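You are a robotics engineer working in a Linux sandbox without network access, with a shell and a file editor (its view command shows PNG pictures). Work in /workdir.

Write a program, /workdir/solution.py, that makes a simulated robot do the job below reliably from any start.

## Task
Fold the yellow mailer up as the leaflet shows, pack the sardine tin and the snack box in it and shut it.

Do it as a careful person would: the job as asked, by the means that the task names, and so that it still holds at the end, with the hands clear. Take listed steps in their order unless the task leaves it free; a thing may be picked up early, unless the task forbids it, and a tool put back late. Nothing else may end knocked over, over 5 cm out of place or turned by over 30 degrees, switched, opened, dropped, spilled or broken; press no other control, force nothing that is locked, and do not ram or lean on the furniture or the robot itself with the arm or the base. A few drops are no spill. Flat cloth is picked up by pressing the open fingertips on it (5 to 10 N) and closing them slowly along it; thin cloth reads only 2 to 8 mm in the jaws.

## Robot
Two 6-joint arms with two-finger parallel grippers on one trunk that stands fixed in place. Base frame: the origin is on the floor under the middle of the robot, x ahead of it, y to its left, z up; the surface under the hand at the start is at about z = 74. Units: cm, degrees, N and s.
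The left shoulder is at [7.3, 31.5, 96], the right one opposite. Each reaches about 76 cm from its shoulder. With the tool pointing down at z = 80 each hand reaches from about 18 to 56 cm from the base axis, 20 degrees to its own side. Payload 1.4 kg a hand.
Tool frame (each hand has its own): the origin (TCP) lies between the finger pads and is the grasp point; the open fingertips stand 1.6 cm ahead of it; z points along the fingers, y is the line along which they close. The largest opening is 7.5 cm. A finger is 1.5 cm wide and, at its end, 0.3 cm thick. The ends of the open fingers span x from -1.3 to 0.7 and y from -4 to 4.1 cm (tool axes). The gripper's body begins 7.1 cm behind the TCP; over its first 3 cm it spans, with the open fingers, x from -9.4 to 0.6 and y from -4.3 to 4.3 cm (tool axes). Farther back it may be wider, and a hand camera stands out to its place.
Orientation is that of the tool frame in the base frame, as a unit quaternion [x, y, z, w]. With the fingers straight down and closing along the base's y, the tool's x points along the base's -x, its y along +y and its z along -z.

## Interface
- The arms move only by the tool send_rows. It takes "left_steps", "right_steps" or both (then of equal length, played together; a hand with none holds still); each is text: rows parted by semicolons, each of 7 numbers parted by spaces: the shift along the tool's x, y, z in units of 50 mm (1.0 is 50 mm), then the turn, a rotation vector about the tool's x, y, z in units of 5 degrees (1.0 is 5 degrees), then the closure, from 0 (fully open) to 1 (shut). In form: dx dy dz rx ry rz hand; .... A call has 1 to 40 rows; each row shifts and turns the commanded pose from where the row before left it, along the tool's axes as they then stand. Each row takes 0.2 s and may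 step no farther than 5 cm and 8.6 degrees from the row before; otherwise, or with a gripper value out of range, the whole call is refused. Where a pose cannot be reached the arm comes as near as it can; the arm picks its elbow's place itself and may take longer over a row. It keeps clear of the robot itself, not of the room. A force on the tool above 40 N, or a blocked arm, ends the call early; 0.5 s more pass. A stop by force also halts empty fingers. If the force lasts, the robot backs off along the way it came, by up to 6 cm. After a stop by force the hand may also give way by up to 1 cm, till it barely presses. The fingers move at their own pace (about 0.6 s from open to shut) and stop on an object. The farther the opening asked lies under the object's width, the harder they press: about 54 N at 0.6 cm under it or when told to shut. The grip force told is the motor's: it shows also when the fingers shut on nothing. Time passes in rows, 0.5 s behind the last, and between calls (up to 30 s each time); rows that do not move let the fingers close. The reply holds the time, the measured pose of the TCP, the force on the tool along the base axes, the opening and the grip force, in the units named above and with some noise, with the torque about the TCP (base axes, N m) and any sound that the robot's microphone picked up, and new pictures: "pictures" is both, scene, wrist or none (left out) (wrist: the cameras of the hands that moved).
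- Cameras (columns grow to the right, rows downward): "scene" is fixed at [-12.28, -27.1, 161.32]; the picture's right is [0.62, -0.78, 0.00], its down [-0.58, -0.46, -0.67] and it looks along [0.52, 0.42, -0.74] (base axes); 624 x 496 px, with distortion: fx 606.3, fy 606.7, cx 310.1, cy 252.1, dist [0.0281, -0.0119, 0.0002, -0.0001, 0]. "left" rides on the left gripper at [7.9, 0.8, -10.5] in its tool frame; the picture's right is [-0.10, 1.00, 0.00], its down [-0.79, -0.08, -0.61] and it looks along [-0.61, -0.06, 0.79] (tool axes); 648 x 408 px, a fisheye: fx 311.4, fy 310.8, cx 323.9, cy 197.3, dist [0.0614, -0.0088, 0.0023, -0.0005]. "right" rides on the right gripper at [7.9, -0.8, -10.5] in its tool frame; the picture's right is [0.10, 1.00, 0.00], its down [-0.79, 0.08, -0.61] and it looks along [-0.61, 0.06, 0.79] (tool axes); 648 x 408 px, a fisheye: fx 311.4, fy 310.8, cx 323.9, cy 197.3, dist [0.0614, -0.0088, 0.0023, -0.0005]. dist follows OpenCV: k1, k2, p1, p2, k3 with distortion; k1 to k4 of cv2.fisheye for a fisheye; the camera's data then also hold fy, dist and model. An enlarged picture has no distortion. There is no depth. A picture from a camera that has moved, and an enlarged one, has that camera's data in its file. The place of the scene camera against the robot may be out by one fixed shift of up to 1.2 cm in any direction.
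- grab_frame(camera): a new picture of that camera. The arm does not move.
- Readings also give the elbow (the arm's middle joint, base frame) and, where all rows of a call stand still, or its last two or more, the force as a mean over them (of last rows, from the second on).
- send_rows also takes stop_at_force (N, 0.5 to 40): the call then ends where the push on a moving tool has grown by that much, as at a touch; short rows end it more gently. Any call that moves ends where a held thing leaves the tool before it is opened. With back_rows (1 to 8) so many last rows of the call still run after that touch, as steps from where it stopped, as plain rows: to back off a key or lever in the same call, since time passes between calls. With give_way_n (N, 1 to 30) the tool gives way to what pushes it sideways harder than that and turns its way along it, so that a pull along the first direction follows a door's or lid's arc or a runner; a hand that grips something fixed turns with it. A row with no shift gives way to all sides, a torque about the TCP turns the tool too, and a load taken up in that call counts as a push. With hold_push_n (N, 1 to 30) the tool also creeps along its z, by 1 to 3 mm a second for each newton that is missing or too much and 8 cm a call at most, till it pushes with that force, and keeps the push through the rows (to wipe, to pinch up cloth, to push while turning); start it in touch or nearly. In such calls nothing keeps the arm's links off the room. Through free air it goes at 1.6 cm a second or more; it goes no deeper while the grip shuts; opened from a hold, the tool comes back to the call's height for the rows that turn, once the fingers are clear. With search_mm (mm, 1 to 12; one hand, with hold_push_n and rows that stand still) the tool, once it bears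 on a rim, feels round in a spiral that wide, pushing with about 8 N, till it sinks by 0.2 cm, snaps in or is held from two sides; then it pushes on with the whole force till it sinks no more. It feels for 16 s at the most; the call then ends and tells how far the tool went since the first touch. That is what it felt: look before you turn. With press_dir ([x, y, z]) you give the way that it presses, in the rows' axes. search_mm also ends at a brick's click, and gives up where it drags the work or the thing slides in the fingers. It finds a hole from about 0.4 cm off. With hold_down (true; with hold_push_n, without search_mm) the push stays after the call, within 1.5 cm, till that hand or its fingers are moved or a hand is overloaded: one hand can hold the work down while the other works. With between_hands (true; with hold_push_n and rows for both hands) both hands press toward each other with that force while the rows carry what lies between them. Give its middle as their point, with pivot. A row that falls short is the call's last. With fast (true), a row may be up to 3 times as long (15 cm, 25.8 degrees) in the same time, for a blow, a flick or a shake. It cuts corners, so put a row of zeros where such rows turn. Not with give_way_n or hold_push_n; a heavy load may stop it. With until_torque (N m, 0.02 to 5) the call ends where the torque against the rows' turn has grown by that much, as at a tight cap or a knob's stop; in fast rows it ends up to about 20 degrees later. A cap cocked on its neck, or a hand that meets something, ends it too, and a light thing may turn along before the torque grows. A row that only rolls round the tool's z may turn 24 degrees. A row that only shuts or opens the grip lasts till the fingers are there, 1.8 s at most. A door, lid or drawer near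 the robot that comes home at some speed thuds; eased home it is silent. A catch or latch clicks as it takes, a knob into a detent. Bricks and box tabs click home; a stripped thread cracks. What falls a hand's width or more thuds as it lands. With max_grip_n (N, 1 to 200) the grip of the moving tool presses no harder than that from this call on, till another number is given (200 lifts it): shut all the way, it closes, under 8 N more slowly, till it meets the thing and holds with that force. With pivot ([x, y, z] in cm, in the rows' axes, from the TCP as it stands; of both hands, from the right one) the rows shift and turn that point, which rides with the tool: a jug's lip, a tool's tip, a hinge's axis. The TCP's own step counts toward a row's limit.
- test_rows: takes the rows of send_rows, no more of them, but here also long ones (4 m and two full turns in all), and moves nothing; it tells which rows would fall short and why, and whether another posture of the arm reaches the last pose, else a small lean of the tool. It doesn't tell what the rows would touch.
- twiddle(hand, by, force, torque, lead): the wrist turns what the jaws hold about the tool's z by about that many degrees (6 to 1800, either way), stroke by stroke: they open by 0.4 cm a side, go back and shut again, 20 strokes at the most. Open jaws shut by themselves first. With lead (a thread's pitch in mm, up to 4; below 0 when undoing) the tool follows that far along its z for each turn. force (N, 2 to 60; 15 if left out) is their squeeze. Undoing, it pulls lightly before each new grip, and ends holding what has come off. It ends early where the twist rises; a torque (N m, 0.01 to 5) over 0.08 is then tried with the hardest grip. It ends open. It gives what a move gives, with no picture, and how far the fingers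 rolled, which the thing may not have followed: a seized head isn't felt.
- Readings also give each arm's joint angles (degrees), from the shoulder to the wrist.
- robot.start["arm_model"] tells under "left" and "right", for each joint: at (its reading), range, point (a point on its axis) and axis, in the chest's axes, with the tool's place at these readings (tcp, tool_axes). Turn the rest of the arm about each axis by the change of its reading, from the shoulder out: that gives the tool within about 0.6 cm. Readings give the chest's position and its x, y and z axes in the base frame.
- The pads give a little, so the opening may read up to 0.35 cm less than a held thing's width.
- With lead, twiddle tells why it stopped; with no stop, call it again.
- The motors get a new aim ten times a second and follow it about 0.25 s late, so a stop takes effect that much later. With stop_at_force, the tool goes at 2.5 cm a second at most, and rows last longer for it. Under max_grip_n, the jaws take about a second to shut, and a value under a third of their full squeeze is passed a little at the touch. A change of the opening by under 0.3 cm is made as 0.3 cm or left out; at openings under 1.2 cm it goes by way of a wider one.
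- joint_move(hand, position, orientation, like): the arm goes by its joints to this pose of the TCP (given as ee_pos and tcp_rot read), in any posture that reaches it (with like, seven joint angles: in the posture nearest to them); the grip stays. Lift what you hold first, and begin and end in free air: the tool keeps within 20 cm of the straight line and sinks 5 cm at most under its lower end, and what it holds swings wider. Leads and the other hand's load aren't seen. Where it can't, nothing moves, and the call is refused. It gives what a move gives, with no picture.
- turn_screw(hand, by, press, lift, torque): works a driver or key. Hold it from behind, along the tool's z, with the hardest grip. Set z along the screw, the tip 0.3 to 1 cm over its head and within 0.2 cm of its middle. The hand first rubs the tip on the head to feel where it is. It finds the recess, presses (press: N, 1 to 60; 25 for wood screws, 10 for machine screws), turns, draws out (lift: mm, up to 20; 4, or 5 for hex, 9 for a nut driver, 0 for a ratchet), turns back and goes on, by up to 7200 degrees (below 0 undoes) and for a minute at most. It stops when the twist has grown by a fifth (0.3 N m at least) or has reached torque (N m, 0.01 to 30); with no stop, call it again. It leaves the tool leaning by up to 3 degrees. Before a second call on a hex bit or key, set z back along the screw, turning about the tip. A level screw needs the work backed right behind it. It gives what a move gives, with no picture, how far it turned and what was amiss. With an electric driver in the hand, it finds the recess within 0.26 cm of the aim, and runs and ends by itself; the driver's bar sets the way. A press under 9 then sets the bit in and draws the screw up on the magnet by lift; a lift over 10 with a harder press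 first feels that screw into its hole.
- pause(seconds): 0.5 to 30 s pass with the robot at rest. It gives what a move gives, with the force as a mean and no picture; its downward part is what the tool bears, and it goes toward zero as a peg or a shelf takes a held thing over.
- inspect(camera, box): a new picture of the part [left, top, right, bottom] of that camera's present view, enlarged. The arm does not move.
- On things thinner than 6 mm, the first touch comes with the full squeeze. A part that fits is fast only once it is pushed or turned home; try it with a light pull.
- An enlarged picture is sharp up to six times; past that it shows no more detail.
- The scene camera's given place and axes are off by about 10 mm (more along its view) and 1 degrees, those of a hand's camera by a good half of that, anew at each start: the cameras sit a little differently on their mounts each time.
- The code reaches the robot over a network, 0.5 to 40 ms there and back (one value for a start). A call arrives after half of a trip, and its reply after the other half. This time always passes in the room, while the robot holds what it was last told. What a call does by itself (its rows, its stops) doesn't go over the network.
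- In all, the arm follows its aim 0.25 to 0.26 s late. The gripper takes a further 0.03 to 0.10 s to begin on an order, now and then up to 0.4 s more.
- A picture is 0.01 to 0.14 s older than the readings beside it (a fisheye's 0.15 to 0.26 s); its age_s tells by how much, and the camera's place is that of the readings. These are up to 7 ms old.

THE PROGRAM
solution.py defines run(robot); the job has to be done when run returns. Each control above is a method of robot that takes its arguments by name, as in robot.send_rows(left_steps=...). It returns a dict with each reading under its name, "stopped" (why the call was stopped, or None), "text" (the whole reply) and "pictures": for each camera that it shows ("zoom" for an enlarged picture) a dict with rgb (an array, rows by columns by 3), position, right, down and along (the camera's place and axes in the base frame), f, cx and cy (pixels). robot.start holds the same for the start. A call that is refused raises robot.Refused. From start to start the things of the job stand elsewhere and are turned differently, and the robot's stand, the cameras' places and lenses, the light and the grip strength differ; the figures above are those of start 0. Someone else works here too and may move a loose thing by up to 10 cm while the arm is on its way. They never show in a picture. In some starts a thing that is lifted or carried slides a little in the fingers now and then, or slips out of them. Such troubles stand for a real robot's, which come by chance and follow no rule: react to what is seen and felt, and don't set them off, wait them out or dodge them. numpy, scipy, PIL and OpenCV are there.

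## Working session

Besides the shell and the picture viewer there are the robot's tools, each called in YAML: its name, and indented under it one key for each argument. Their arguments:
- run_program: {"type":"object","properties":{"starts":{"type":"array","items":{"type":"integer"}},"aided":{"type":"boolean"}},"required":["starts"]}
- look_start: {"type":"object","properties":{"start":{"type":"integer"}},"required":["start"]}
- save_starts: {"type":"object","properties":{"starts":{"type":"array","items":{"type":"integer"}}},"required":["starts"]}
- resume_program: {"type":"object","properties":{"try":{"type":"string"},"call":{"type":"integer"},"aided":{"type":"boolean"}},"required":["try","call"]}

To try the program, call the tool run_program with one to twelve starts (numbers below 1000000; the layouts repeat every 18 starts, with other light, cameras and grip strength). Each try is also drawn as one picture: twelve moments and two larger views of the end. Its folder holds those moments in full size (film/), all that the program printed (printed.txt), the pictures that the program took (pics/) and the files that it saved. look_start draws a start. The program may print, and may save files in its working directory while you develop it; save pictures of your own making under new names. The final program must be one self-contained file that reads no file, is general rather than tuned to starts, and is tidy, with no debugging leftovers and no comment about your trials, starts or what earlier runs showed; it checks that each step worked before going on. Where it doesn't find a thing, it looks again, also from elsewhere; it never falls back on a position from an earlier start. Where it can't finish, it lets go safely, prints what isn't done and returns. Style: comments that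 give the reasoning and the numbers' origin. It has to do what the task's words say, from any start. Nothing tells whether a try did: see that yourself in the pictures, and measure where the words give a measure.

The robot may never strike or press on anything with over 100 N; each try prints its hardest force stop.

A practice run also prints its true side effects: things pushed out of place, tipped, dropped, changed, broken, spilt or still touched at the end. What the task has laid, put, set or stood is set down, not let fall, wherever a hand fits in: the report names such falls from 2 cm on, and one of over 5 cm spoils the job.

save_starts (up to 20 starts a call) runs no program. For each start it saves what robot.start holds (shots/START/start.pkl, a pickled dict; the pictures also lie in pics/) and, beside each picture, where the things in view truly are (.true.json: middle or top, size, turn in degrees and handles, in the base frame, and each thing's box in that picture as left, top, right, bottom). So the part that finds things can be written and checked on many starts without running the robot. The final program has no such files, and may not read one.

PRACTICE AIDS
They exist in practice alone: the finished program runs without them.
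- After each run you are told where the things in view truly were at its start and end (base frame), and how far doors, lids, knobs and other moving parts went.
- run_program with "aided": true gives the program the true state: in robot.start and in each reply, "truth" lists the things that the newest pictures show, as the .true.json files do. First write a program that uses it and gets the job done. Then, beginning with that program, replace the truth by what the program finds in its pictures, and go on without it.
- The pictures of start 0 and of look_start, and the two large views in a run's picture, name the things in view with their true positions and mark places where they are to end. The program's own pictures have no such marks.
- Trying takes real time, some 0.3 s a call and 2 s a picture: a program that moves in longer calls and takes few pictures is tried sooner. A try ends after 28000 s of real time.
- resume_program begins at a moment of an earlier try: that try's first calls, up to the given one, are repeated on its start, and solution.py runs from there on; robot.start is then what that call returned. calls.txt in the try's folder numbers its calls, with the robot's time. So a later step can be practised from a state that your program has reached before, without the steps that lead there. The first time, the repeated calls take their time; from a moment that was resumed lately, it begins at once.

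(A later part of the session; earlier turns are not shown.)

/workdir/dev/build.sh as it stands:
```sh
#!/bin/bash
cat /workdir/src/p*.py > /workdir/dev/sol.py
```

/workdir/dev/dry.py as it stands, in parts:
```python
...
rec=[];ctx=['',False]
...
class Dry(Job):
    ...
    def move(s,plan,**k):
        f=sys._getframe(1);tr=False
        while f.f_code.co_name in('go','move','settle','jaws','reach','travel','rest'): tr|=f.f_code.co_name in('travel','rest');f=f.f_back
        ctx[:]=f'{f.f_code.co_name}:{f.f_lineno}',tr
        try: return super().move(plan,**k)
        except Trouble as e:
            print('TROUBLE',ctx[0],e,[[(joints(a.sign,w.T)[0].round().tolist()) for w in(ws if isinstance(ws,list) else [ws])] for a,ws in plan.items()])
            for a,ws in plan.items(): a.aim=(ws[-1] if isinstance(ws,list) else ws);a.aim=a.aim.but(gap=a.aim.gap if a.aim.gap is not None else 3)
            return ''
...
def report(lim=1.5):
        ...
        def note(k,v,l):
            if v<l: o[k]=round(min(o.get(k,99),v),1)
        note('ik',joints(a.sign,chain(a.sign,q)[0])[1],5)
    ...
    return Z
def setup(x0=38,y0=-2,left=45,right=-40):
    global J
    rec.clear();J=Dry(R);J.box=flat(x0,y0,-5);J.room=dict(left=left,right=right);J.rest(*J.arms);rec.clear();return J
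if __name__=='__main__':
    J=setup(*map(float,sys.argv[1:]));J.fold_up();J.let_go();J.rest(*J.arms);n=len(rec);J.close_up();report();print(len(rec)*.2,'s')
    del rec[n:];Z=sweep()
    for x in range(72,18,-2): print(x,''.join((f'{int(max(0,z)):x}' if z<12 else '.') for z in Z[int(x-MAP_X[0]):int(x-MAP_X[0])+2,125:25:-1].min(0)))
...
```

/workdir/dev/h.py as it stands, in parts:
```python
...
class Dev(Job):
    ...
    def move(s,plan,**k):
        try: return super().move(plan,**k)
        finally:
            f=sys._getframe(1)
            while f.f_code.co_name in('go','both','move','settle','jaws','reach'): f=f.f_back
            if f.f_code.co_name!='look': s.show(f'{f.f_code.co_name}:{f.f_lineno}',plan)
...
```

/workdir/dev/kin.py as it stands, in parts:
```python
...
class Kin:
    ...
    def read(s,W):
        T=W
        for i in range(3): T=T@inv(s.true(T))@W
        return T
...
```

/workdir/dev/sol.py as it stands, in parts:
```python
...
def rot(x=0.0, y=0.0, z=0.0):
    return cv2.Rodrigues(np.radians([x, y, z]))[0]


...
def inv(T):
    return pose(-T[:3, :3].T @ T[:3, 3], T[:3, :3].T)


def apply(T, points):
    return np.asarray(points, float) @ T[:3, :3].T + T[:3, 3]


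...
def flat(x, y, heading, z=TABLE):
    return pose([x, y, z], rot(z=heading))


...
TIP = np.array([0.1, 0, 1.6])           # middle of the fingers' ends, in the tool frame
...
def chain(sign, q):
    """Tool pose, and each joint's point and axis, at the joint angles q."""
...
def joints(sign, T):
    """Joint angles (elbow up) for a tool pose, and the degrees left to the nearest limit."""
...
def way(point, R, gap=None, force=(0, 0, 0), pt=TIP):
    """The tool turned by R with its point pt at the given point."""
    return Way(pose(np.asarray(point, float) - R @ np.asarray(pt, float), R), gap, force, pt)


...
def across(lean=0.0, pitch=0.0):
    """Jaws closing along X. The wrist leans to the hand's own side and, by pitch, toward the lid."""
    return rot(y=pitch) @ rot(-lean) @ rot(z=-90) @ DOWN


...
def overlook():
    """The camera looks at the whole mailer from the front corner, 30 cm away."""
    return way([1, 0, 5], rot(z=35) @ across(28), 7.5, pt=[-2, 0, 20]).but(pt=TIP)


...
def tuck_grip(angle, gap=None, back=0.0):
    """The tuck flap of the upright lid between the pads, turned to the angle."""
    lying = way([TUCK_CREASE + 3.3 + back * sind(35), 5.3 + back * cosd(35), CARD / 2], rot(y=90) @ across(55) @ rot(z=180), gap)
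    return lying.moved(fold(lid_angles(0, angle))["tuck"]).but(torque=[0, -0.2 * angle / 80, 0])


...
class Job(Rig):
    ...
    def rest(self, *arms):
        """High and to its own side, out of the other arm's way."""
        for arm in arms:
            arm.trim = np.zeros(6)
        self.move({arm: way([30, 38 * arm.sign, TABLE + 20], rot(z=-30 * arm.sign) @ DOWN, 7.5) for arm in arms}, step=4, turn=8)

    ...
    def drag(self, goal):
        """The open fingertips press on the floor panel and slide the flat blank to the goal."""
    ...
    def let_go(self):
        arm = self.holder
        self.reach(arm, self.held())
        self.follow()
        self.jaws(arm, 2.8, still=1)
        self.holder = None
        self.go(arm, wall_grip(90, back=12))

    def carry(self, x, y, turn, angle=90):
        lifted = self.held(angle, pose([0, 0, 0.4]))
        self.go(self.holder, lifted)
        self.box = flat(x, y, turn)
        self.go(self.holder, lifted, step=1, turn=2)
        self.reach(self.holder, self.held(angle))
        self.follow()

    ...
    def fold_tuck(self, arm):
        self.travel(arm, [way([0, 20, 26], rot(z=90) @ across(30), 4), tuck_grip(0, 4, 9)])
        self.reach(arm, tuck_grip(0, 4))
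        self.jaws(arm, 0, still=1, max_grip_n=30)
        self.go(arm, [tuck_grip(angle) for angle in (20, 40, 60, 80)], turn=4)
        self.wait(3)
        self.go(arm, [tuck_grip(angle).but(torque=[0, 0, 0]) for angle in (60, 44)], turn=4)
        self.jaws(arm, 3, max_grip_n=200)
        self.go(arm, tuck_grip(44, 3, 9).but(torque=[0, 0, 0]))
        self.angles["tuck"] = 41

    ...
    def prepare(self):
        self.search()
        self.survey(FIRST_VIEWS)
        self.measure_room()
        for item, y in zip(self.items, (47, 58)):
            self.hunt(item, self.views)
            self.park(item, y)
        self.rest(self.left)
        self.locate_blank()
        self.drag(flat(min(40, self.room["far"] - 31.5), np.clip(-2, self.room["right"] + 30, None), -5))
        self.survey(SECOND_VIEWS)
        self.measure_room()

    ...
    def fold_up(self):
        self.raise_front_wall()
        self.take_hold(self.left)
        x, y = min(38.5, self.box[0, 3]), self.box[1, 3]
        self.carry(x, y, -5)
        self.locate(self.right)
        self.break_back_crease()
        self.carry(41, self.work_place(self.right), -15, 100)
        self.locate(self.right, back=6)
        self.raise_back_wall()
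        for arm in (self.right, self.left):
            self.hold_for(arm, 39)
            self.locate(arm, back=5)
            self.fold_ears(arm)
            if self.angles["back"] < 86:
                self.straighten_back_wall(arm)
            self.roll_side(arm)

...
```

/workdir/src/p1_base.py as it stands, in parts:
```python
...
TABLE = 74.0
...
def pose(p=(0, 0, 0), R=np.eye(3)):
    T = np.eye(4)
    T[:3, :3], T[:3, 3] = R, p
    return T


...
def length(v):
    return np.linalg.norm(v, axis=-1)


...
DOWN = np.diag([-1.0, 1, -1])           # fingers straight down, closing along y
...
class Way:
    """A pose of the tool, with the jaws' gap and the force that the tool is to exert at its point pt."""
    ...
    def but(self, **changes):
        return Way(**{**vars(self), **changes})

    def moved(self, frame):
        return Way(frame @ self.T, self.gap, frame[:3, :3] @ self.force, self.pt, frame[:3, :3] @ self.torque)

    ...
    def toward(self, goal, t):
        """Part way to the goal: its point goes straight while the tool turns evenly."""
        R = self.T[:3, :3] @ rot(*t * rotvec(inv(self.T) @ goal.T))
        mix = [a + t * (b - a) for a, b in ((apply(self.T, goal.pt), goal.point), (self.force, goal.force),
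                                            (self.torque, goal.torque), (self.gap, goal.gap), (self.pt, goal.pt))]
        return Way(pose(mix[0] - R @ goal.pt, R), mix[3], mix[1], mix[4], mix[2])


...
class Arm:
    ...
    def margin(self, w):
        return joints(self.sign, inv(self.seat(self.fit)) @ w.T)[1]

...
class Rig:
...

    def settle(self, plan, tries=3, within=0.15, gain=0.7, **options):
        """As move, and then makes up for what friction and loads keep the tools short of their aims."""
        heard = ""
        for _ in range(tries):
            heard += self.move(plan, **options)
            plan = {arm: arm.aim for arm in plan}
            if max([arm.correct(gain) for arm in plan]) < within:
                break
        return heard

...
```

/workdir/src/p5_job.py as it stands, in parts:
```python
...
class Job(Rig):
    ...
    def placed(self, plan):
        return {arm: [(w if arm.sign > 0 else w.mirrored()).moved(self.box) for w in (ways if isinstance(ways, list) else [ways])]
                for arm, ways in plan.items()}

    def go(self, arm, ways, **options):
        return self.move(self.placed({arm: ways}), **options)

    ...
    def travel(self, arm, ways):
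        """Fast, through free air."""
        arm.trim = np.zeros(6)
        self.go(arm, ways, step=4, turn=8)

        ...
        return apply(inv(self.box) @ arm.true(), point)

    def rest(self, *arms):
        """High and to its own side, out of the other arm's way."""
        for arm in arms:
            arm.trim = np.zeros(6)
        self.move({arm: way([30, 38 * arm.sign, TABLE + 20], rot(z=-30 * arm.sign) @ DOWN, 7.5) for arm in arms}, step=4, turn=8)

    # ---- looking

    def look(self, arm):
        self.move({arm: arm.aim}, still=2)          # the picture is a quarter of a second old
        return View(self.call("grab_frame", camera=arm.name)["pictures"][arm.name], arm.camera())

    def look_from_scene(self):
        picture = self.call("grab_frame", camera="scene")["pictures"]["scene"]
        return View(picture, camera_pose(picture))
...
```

```bash
cd /workdir; python3 - <<'E'
p='src/p5_job.py';s=open(p).read()
s=s.replace('self.drag(flat(min(40, self.room["far"] - 31.5), np.clip(-2, self.room["right"] + 30, None), -5))','self.drag(flat(min(37, self.room["far"] - 32), 1, 10))')
s=s.replace('''        x, y = min(38.5, self.box[0, 3]), self.box[1, 3]
        self.carry(x, y, -5)''','''        self.carry(min(38.5, self.room["far"] - 32), -2, -5)''')
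s=s.replace("[way([0, 20, 26], rot(z=90) @ across(30), 4), tuck_grip(0, 4, 9)]","[way([0, 15, 23], rot(z=-10) @ across(35) @ rot(z=-90), 4), tuck_grip(0, 4, 7)]")
open(p,'w').write(s)
p='dev/dry.py';s=open(p).read()
s=s.replace("o[k]=round(min(o.get(k,99),v),1)","o[k]=round(float(min(o.get(k,99),v)),1)").replace("J.box=flat(x0,y0,-5);J.room=dict(left=left,right=right)","J.box=flat(min(37,far-32),1,10);J.room=dict(left=left,right=right,far=far)").replace("def setup(x0=38,y0=-2,left=45,right=-40)","def setup(far=76,left=45,right=-40)")
s=s.replace("J.fold_up();J.let_go();J.rest(*J.arms);n=len(rec)","J.fold_up();J.carry(40,-3,0);J.let_go();J.rest(*J.arms);n=len(rec)").replace("    del rec[n:]","if __name__=='__main__' and 0:\n    del rec[n:]")
open(p,'w').write(s)
E
dev/build.sh; cd dev; python3 - <<'E'
from sol import *
np.set_printoptions(suppress=True,precision=1)
B=flat(41,-2.5,-4);qa=joints(1,B@overlook().T)[0];qb=joints(1,B@tuck_grip(0,4,7).T)[0]
for t in(0,.33,.66,1):
    T=inv(B)@chain(1,qa+t*(qb-qa))[0];print(apply(T,TIP),T[:3,0],T[:3,2])
E
(python3 dry.py 76 50 -34 > /tmp/a.txt 2>&1 & python3 dry.py 63 30 -54 > /tmp/b.txt 2>&1; wait); cut -c1-200 /tmp/a.txt /tmp/b.txt
```

```text
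[-5.   8.6 20.3] [-0.5  0.7 -0.5] [ 0.3 -0.4 -0.9]
[-4.5  7.6 20.6] [-1.   0.1 -0.2] [ 0.1 -0.5 -0.9]
[-0.7  7.6 23.2] [-0.8 -0.5  0.4] [ 0.  -0.7 -0.8]
[ 6.4 11.  25.7] [ 0.  -0.6  0.8] [-0.  -0.8 -0.6]
TROUBLE fold_tuck:1084 the left arm can't reach there [[[-11.0, 40.0, 56.0, 85.0, -35.0, 3.0], [-6.0, 38.0, 72.0, 67.0, -55.0, -93.0]]]
('raise_front_wall:970', 'l', 1) {'front': 1.4}
('raise_back_wall:1000', 'l', 5) {'body': 16.4}
('raise_back_wall:1004', 'l', 5) {'body': 17.1}
('take_hold:921', 'r', 5) {'front': 1.5, 'right front ear': 1.2, 'right outer': 1.3, 'right top': 0.7, 'right inner': 0.7}
('take_hold:921', 'l', -3) {'front': 1.5, 'left front ear': 1.2, 'left outer': 1.3, 'left top': 0.7, 'left inner': 0.7}
('take_hold:921', 'r', 2) {'front': 1.5, 'right front ear': 1.2, 'right outer': 1.3, 'right top': 0.7, 'right inner': 0.7}
('fold_tuck:1084', 'l', -3) {'ik': 2.2}
('shut:1096', 'l', -3) {'tuck': 1.4}
('shut:1108', 'l', -3) {'right wing': 1.3, 'tuck': 0.4}
241.4 s
TROUBLE fold_tuck:1084 the left arm can't reach there [[[-11.0, 40.0, 56.0, 85.0, -35.0, 3.0], [-6.0, 38.0, 72.0, 67.0, -55.0, -93.0]]]
('raise_front_wall:960', 'l', 1) {'body': 14.2}
('raise_front_wall:961', 'l', 1) {'body': 14.6}
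('raise_front_wall:962', 'l', 1) {'body': 14.6}
('raise_front_wall:963', 'l', 1) {'body': 16.2}
('raise_front_wall:966', 'l', 1) {'body': 16.8}
('raise_front_wall:969', 'l', 1) {'body': 13.3}
('raise_front_wall:970', 'l', 1) {'body': 14.4, 'front': 1.4}
('take_hold:921', 'l', 1) {'body': 13.3}
('take_hold:922', 'l', 1) {'body': 14.2}
('take_hold:923', 'l', 1) {'body': 14.4}
('carry:939', 'l', 1) {'body': 16.1}
('raise_back_wall:1000', 'l', 2) {'body': 16.4}
('raise_back_wall:1004', 'l', 2) {'body': 17.0}
('take_hold:921', 'r', 2) {'front': 1.5, 'right front ear': 1.2, 'right outer': 1.3, 'right top': 0.7, 'right inner': 0.7}
('take_hold:921', 'l', -3) {'front': 1.5, 'left front ear': 1.2, 'left outer': 1.3, 'left top': 0.7, 'left inner': 0.7}
('fold_tuck:1084', 'l', -3) {'ik': 2.2}
('shut:1096', 'l', -3) {'tuck': 1.4}
('shut:1108', 'l', -3) {'right wing': 1.3, 'tuck': 0.4}
245.20000000000002 s
```

```bash
cd /workdir; python3 - <<'E'
p='src/p1_base.py';s=open(p).read()
s=s.replace('''    def settle(self, plan''','''    def fly(self, arm, ways):
        """Fast, through free air: straight, or by the joints where a straight line would leave their ranges."""
        path, seat, shares = [arm.aim.but(force=[0, 0, 0], torque=[0, 0, 0])], arm.seat(arm.fit), np.arange(1, 8) / 8
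        for w in ways if isinstance(ways, list) else [ways]:
            last, w = path[-1], w.but(gap=path[-1].gap if w.gap is None else w.gap)
            if min(arm.margin(last.toward(w, t)) for t in shares) < min(4, arm.margin(last), arm.margin(w)):
                a, b = (joints(arm.sign, inv(seat) @ v.T)[0] for v in (last, w))
                path += [Way(seat @ chain(arm.sign, a + t * (b - a))[0], w.gap) for t in shares]
            path.append(w)
        arm.trim = np.zeros(6)
        self.move({arm: path[1:]}, step=4, turn=8)

    def settle(self, plan''')
open(p,'w').write(s)
p='src/p5_job.py';s=open(p).read()
s=s.replace('''        """Fast, through free air."""
        arm.trim = np.zeros(6)
        self.go(arm, ways, step=4, turn=8)''','''        self.fly(arm, self.placed({arm: ways})[arm])''')
a=s.index('''        for arm in arms:
            arm.trim''');b=s.index("    # ---- looking")
s=s[:a]+'''        for arm in arms:
            w = way([30, 38 * arm.sign, TABLE + 20], rot(z=-30 * arm.sign) @ DOWN, 7.5)
            if length(arm.aim.point - w.point) > 0.5:
                self.fly(arm, w)

'''+s[b:]
import re
s=re.sub(r"self\.move\(\{arm: (.*)\}, step=4, turn=8\)",r"self.fly(arm, \1)",s)
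s=s.replace('''self.drag(flat(min(37, self.room["far"] - 32), 1, 10))''','''x = min(37, self.room["far"] - 32)
        self.drag(flat(x, 1, np.interp(x, [31, 37], [-12, 10])))''')
s=s.replace("[way([0, 15, 23], rot(z=-10) @ across(35) @ rot(z=-90), 4), tuck_grip(0, 4, 7)]","[tuck_grip(0, 4, 7).moved(pose([-5, 3, 0])), tuck_grip(0, 4, 5)]")
open(p,'w').write(s)
p='dev/dry.py';s=open(p).read()
s=s.replace("J.box=flat(min(37,far-32),1,10)","x=min(37,far-32);J.box=flat(x,1,np.interp(x,[31,37],[-12,10]))").replace("'reach','travel','rest'): tr|=f.f_code.co_name in('travel','rest')","'reach','travel','rest','fly'): tr|=f.f_code.co_name=='fly'")
open(p,'w').write(s)
p='dev/h.py';s=open(p).read()
s=s.replace("('go','both','move','settle','jaws','reach')","('go','fly','travel','move','settle','jaws','reach')")
open(p,'w').write(s)
E
dev/build.sh; cd dev; (python3 dry.py 76 50 -34 > /tmp/a.txt 2>&1 & python3 dry.py 63 30 -54 > /tmp/b.txt 2>&1; wait); grep -hv 'top.: 0.7' /tmp/a.txt /tmp/b.txt | cut -c1-200
```

```text
('raise_front_wall:981', 'l', 1) {'front': 1.4}
('raise_back_wall:1011', 'l', 5) {'body': 16.4}
('raise_back_wall:1015', 'l', 5) {'body': 17.1}
('shut:1107', 'l', -3) {'tuck': 1.4}
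('shut:1119', 'l', -3) {'right wing': 1.3, 'tuck': 0.4}
243.20000000000002 s
('locate:892', 'r', 1) {'body': 12.7}
('raise_front_wall:967', 'r', 1) {'body': 12.7}
('raise_front_wall:971', 'l', 1) {'body': 14.4}
('raise_front_wall:972', 'l', 1) {'body': 14.4}
('raise_front_wall:973', 'l', 1) {'body': 14.4}
('raise_front_wall:974', 'l', 1) {'body': 16.1}
('raise_front_wall:977', 'l', 1) {'body': 16.5}
('raise_front_wall:980', 'l', 1) {'body': 13.7}
('raise_front_wall:981', 'l', 1) {'body': 14.7, 'front': 1.4}
('take_hold:932', 'l', 1) {'body': 17.3}
('take_hold:933', 'l', 1) {'body': 17.2}
('locate:892', 'r', -2) {'body': 13.1}
('raise_back_wall:1011', 'l', 2) {'body': 16.4}
('raise_back_wall:1015', 'l', 2) {'body': 17.0}
('shut:1107', 'l', -3) {'tuck': 1.4}
('shut:1119', 'l', -3) {'right wing': 1.3, 'tuck': 0.4}
246.4 s
```

```bash
cd /workdir && ls -la . src dev && wc -l src/*.py
```

```text
.:
total 48
drwxr-xr-x  8 agent agent 4096 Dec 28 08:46 .
drwxr-xr-x 22 root  root  4096 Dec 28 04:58 ..
drwxr-xr-x  3 agent agent 4096 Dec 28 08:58 dev
drwxr-xr-x  2 agent agent 4096 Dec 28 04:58 pics
drwxr-xr-x 67 agent agent 4096 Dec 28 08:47 runs
drwxr-xr-x 20 agent agent 4096 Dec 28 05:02 shots
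-rw-r--r--  1 agent agent  222 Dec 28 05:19 solution.py
drwxr-xr-x  2 agent agent 4096 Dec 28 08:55 src
drwxr-xr-x  3 agent agent 4096 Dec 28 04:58 start0

dev:
total 17480
drwxr-xr-x 3 agent agent   4096 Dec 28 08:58 .
drwxr-xr-x 8 agent agent   4096 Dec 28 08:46 ..
drwxr-xr-x 2 agent agent   4096 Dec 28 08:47 __pycache__
-rw-r--r-- 1 agent agent   2261 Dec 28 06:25 bot.py
-rw-r--r-- 1 agent agent   4960 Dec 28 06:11 box.py
-rwxr-xr-x 1 agent agent     57 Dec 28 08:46 build.sh
-rw-r--r-- 1 agent agent    973 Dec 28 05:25 cal_1.pkl
-rw-r--r-- 1 agent agent    973 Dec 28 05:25 cal_15.pkl
-rw-r--r-- 1 agent agent    779 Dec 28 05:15 calib1.py
-rw-r--r-- 1 agent agent   2208 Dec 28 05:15 calib2.py
-rw-r--r-- 1 agent agent   8286 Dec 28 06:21 core.py
-rw-r--r-- 1 agent agent   3564 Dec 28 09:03 dry.py
-rw-r--r-- 1 agent agent   1249 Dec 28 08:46 exp.py
-rw-r--r-- 1 agent agent    560 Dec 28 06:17 fitk.py
-rw-r--r-- 1 agent agent   3893 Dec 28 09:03 h.py
-rw-r--r-- 1 agent agent   4173 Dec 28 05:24 kin.py
-rwxr-xr-x 1 agent agent    171 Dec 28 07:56 l.sh
-rwxr-xr-x 1 agent agent    246 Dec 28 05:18 last.sh
-rw-r--r-- 1 agent agent    651 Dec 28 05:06 lib0.py
-rwxr-xr-x 1 agent agent    663 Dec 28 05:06 mont.py
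-rw-r--r-- 1 agent agent    756 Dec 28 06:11 p1.py
-rw-r--r-- 1 agent agent   1098 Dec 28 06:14 p2.py
-rw-r--r-- 1 agent agent    545 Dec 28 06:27 p3.py
-rw-r--r-- 1 agent agent    596 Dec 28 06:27 p4.py
-rw-r--r-- 1 agent agent    528 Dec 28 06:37 p5.py
-rw-r--r-- 1 agent agent   1061 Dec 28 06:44 p6.py
-rw-r--r-- 1 agent agent    171 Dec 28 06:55 p7.py
-rw-r--r-- 1 agent agent    422 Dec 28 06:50 p8.py
-rw-r--r-- 1 agent agent    598 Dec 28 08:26 p9.py
-rw-r--r-- 1 agent agent  65904 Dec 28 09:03 sol.py
-rw-r--r-- 1 agent agent  14147 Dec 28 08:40 st.py
-rw-r--r-- 1 agent agent 929670 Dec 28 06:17 st_a.pkl
-rw-r--r-- 1 agent agent 929704 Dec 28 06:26 st_b.pkl
-rw-r--r-- 1 agent agent 929704 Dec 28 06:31 st_c.pkl
-rw-r--r-- 1 agent agent 929704 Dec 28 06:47 st_d.pkl
-rw-r--r-- 1 agent agent 929704 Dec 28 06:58 st_e.pkl
-rw-r--r-- 1 agent agent 929704 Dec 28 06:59 st_f.pkl
-rw-r--r-- 1 agent agent 929704 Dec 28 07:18 st_f2.pkl
-rw-r--r-- 1 agent agent 929704 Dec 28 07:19 st_f3.pkl
-rw-r--r-- 1 agent agent 929704 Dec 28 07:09 st_g.pkl
-rw-r--r-- 1 agent agent 929704 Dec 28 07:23 st_h.pkl
-rw-r--r-- 1 agent agent 929704 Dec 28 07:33 st_i.pkl
-rw-r--r-- 1 agent agent 929708 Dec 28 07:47 st_j.pkl
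-rw-r--r-- 1 agent agent 929749 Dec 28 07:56 st_j2.pkl
-rw-r--r-- 1 agent agent 929715 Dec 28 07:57 st_k.pkl
-rw-r--r-- 1 agent agent 929716 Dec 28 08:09 st_l.pkl
-rw-r--r-- 1 agent agent 929716 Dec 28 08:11 st_m.pkl
-rw-r--r-- 1 agent agent 929716 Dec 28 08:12 st_n.pkl
-rw-r--r-- 1 agent agent 929716 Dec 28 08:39 st_o.pkl
-rw-r--r-- 1 agent agent 929716 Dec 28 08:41 st_p.pkl
-rw-r--r-- 1 agent agent    801 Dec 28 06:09 top.py
-rw-r--r-- 1 agent agent    560 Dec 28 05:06 true_pose.npy
-rw-r--r-- 1 agent agent   3045 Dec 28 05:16 vis.py

src:
total 84
drwxr-xr-x 2 agent agent  4096 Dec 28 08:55 .
drwxr-xr-x 8 agent agent  4096 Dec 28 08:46 ..
-rw-r--r-- 1 agent agent 13766 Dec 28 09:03 p1_base.py
-rw-r--r-- 1 agent agent  3103 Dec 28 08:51 p2_box.py
-rw-r--r-- 1 agent agent 13383 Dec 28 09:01 p3_vision.py
-rw-r--r-- 1 agent agent  8324 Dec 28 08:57 p4_ways.py
-rw-r--r-- 1 agent agent 27328 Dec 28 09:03 p5_job.py
  310 src/p1_base.py
   55 src/p2_box.py
  244 src/p3_vision.py
  173 src/p4_ways.py
  563 src/p5_job.py
 1345 total
```

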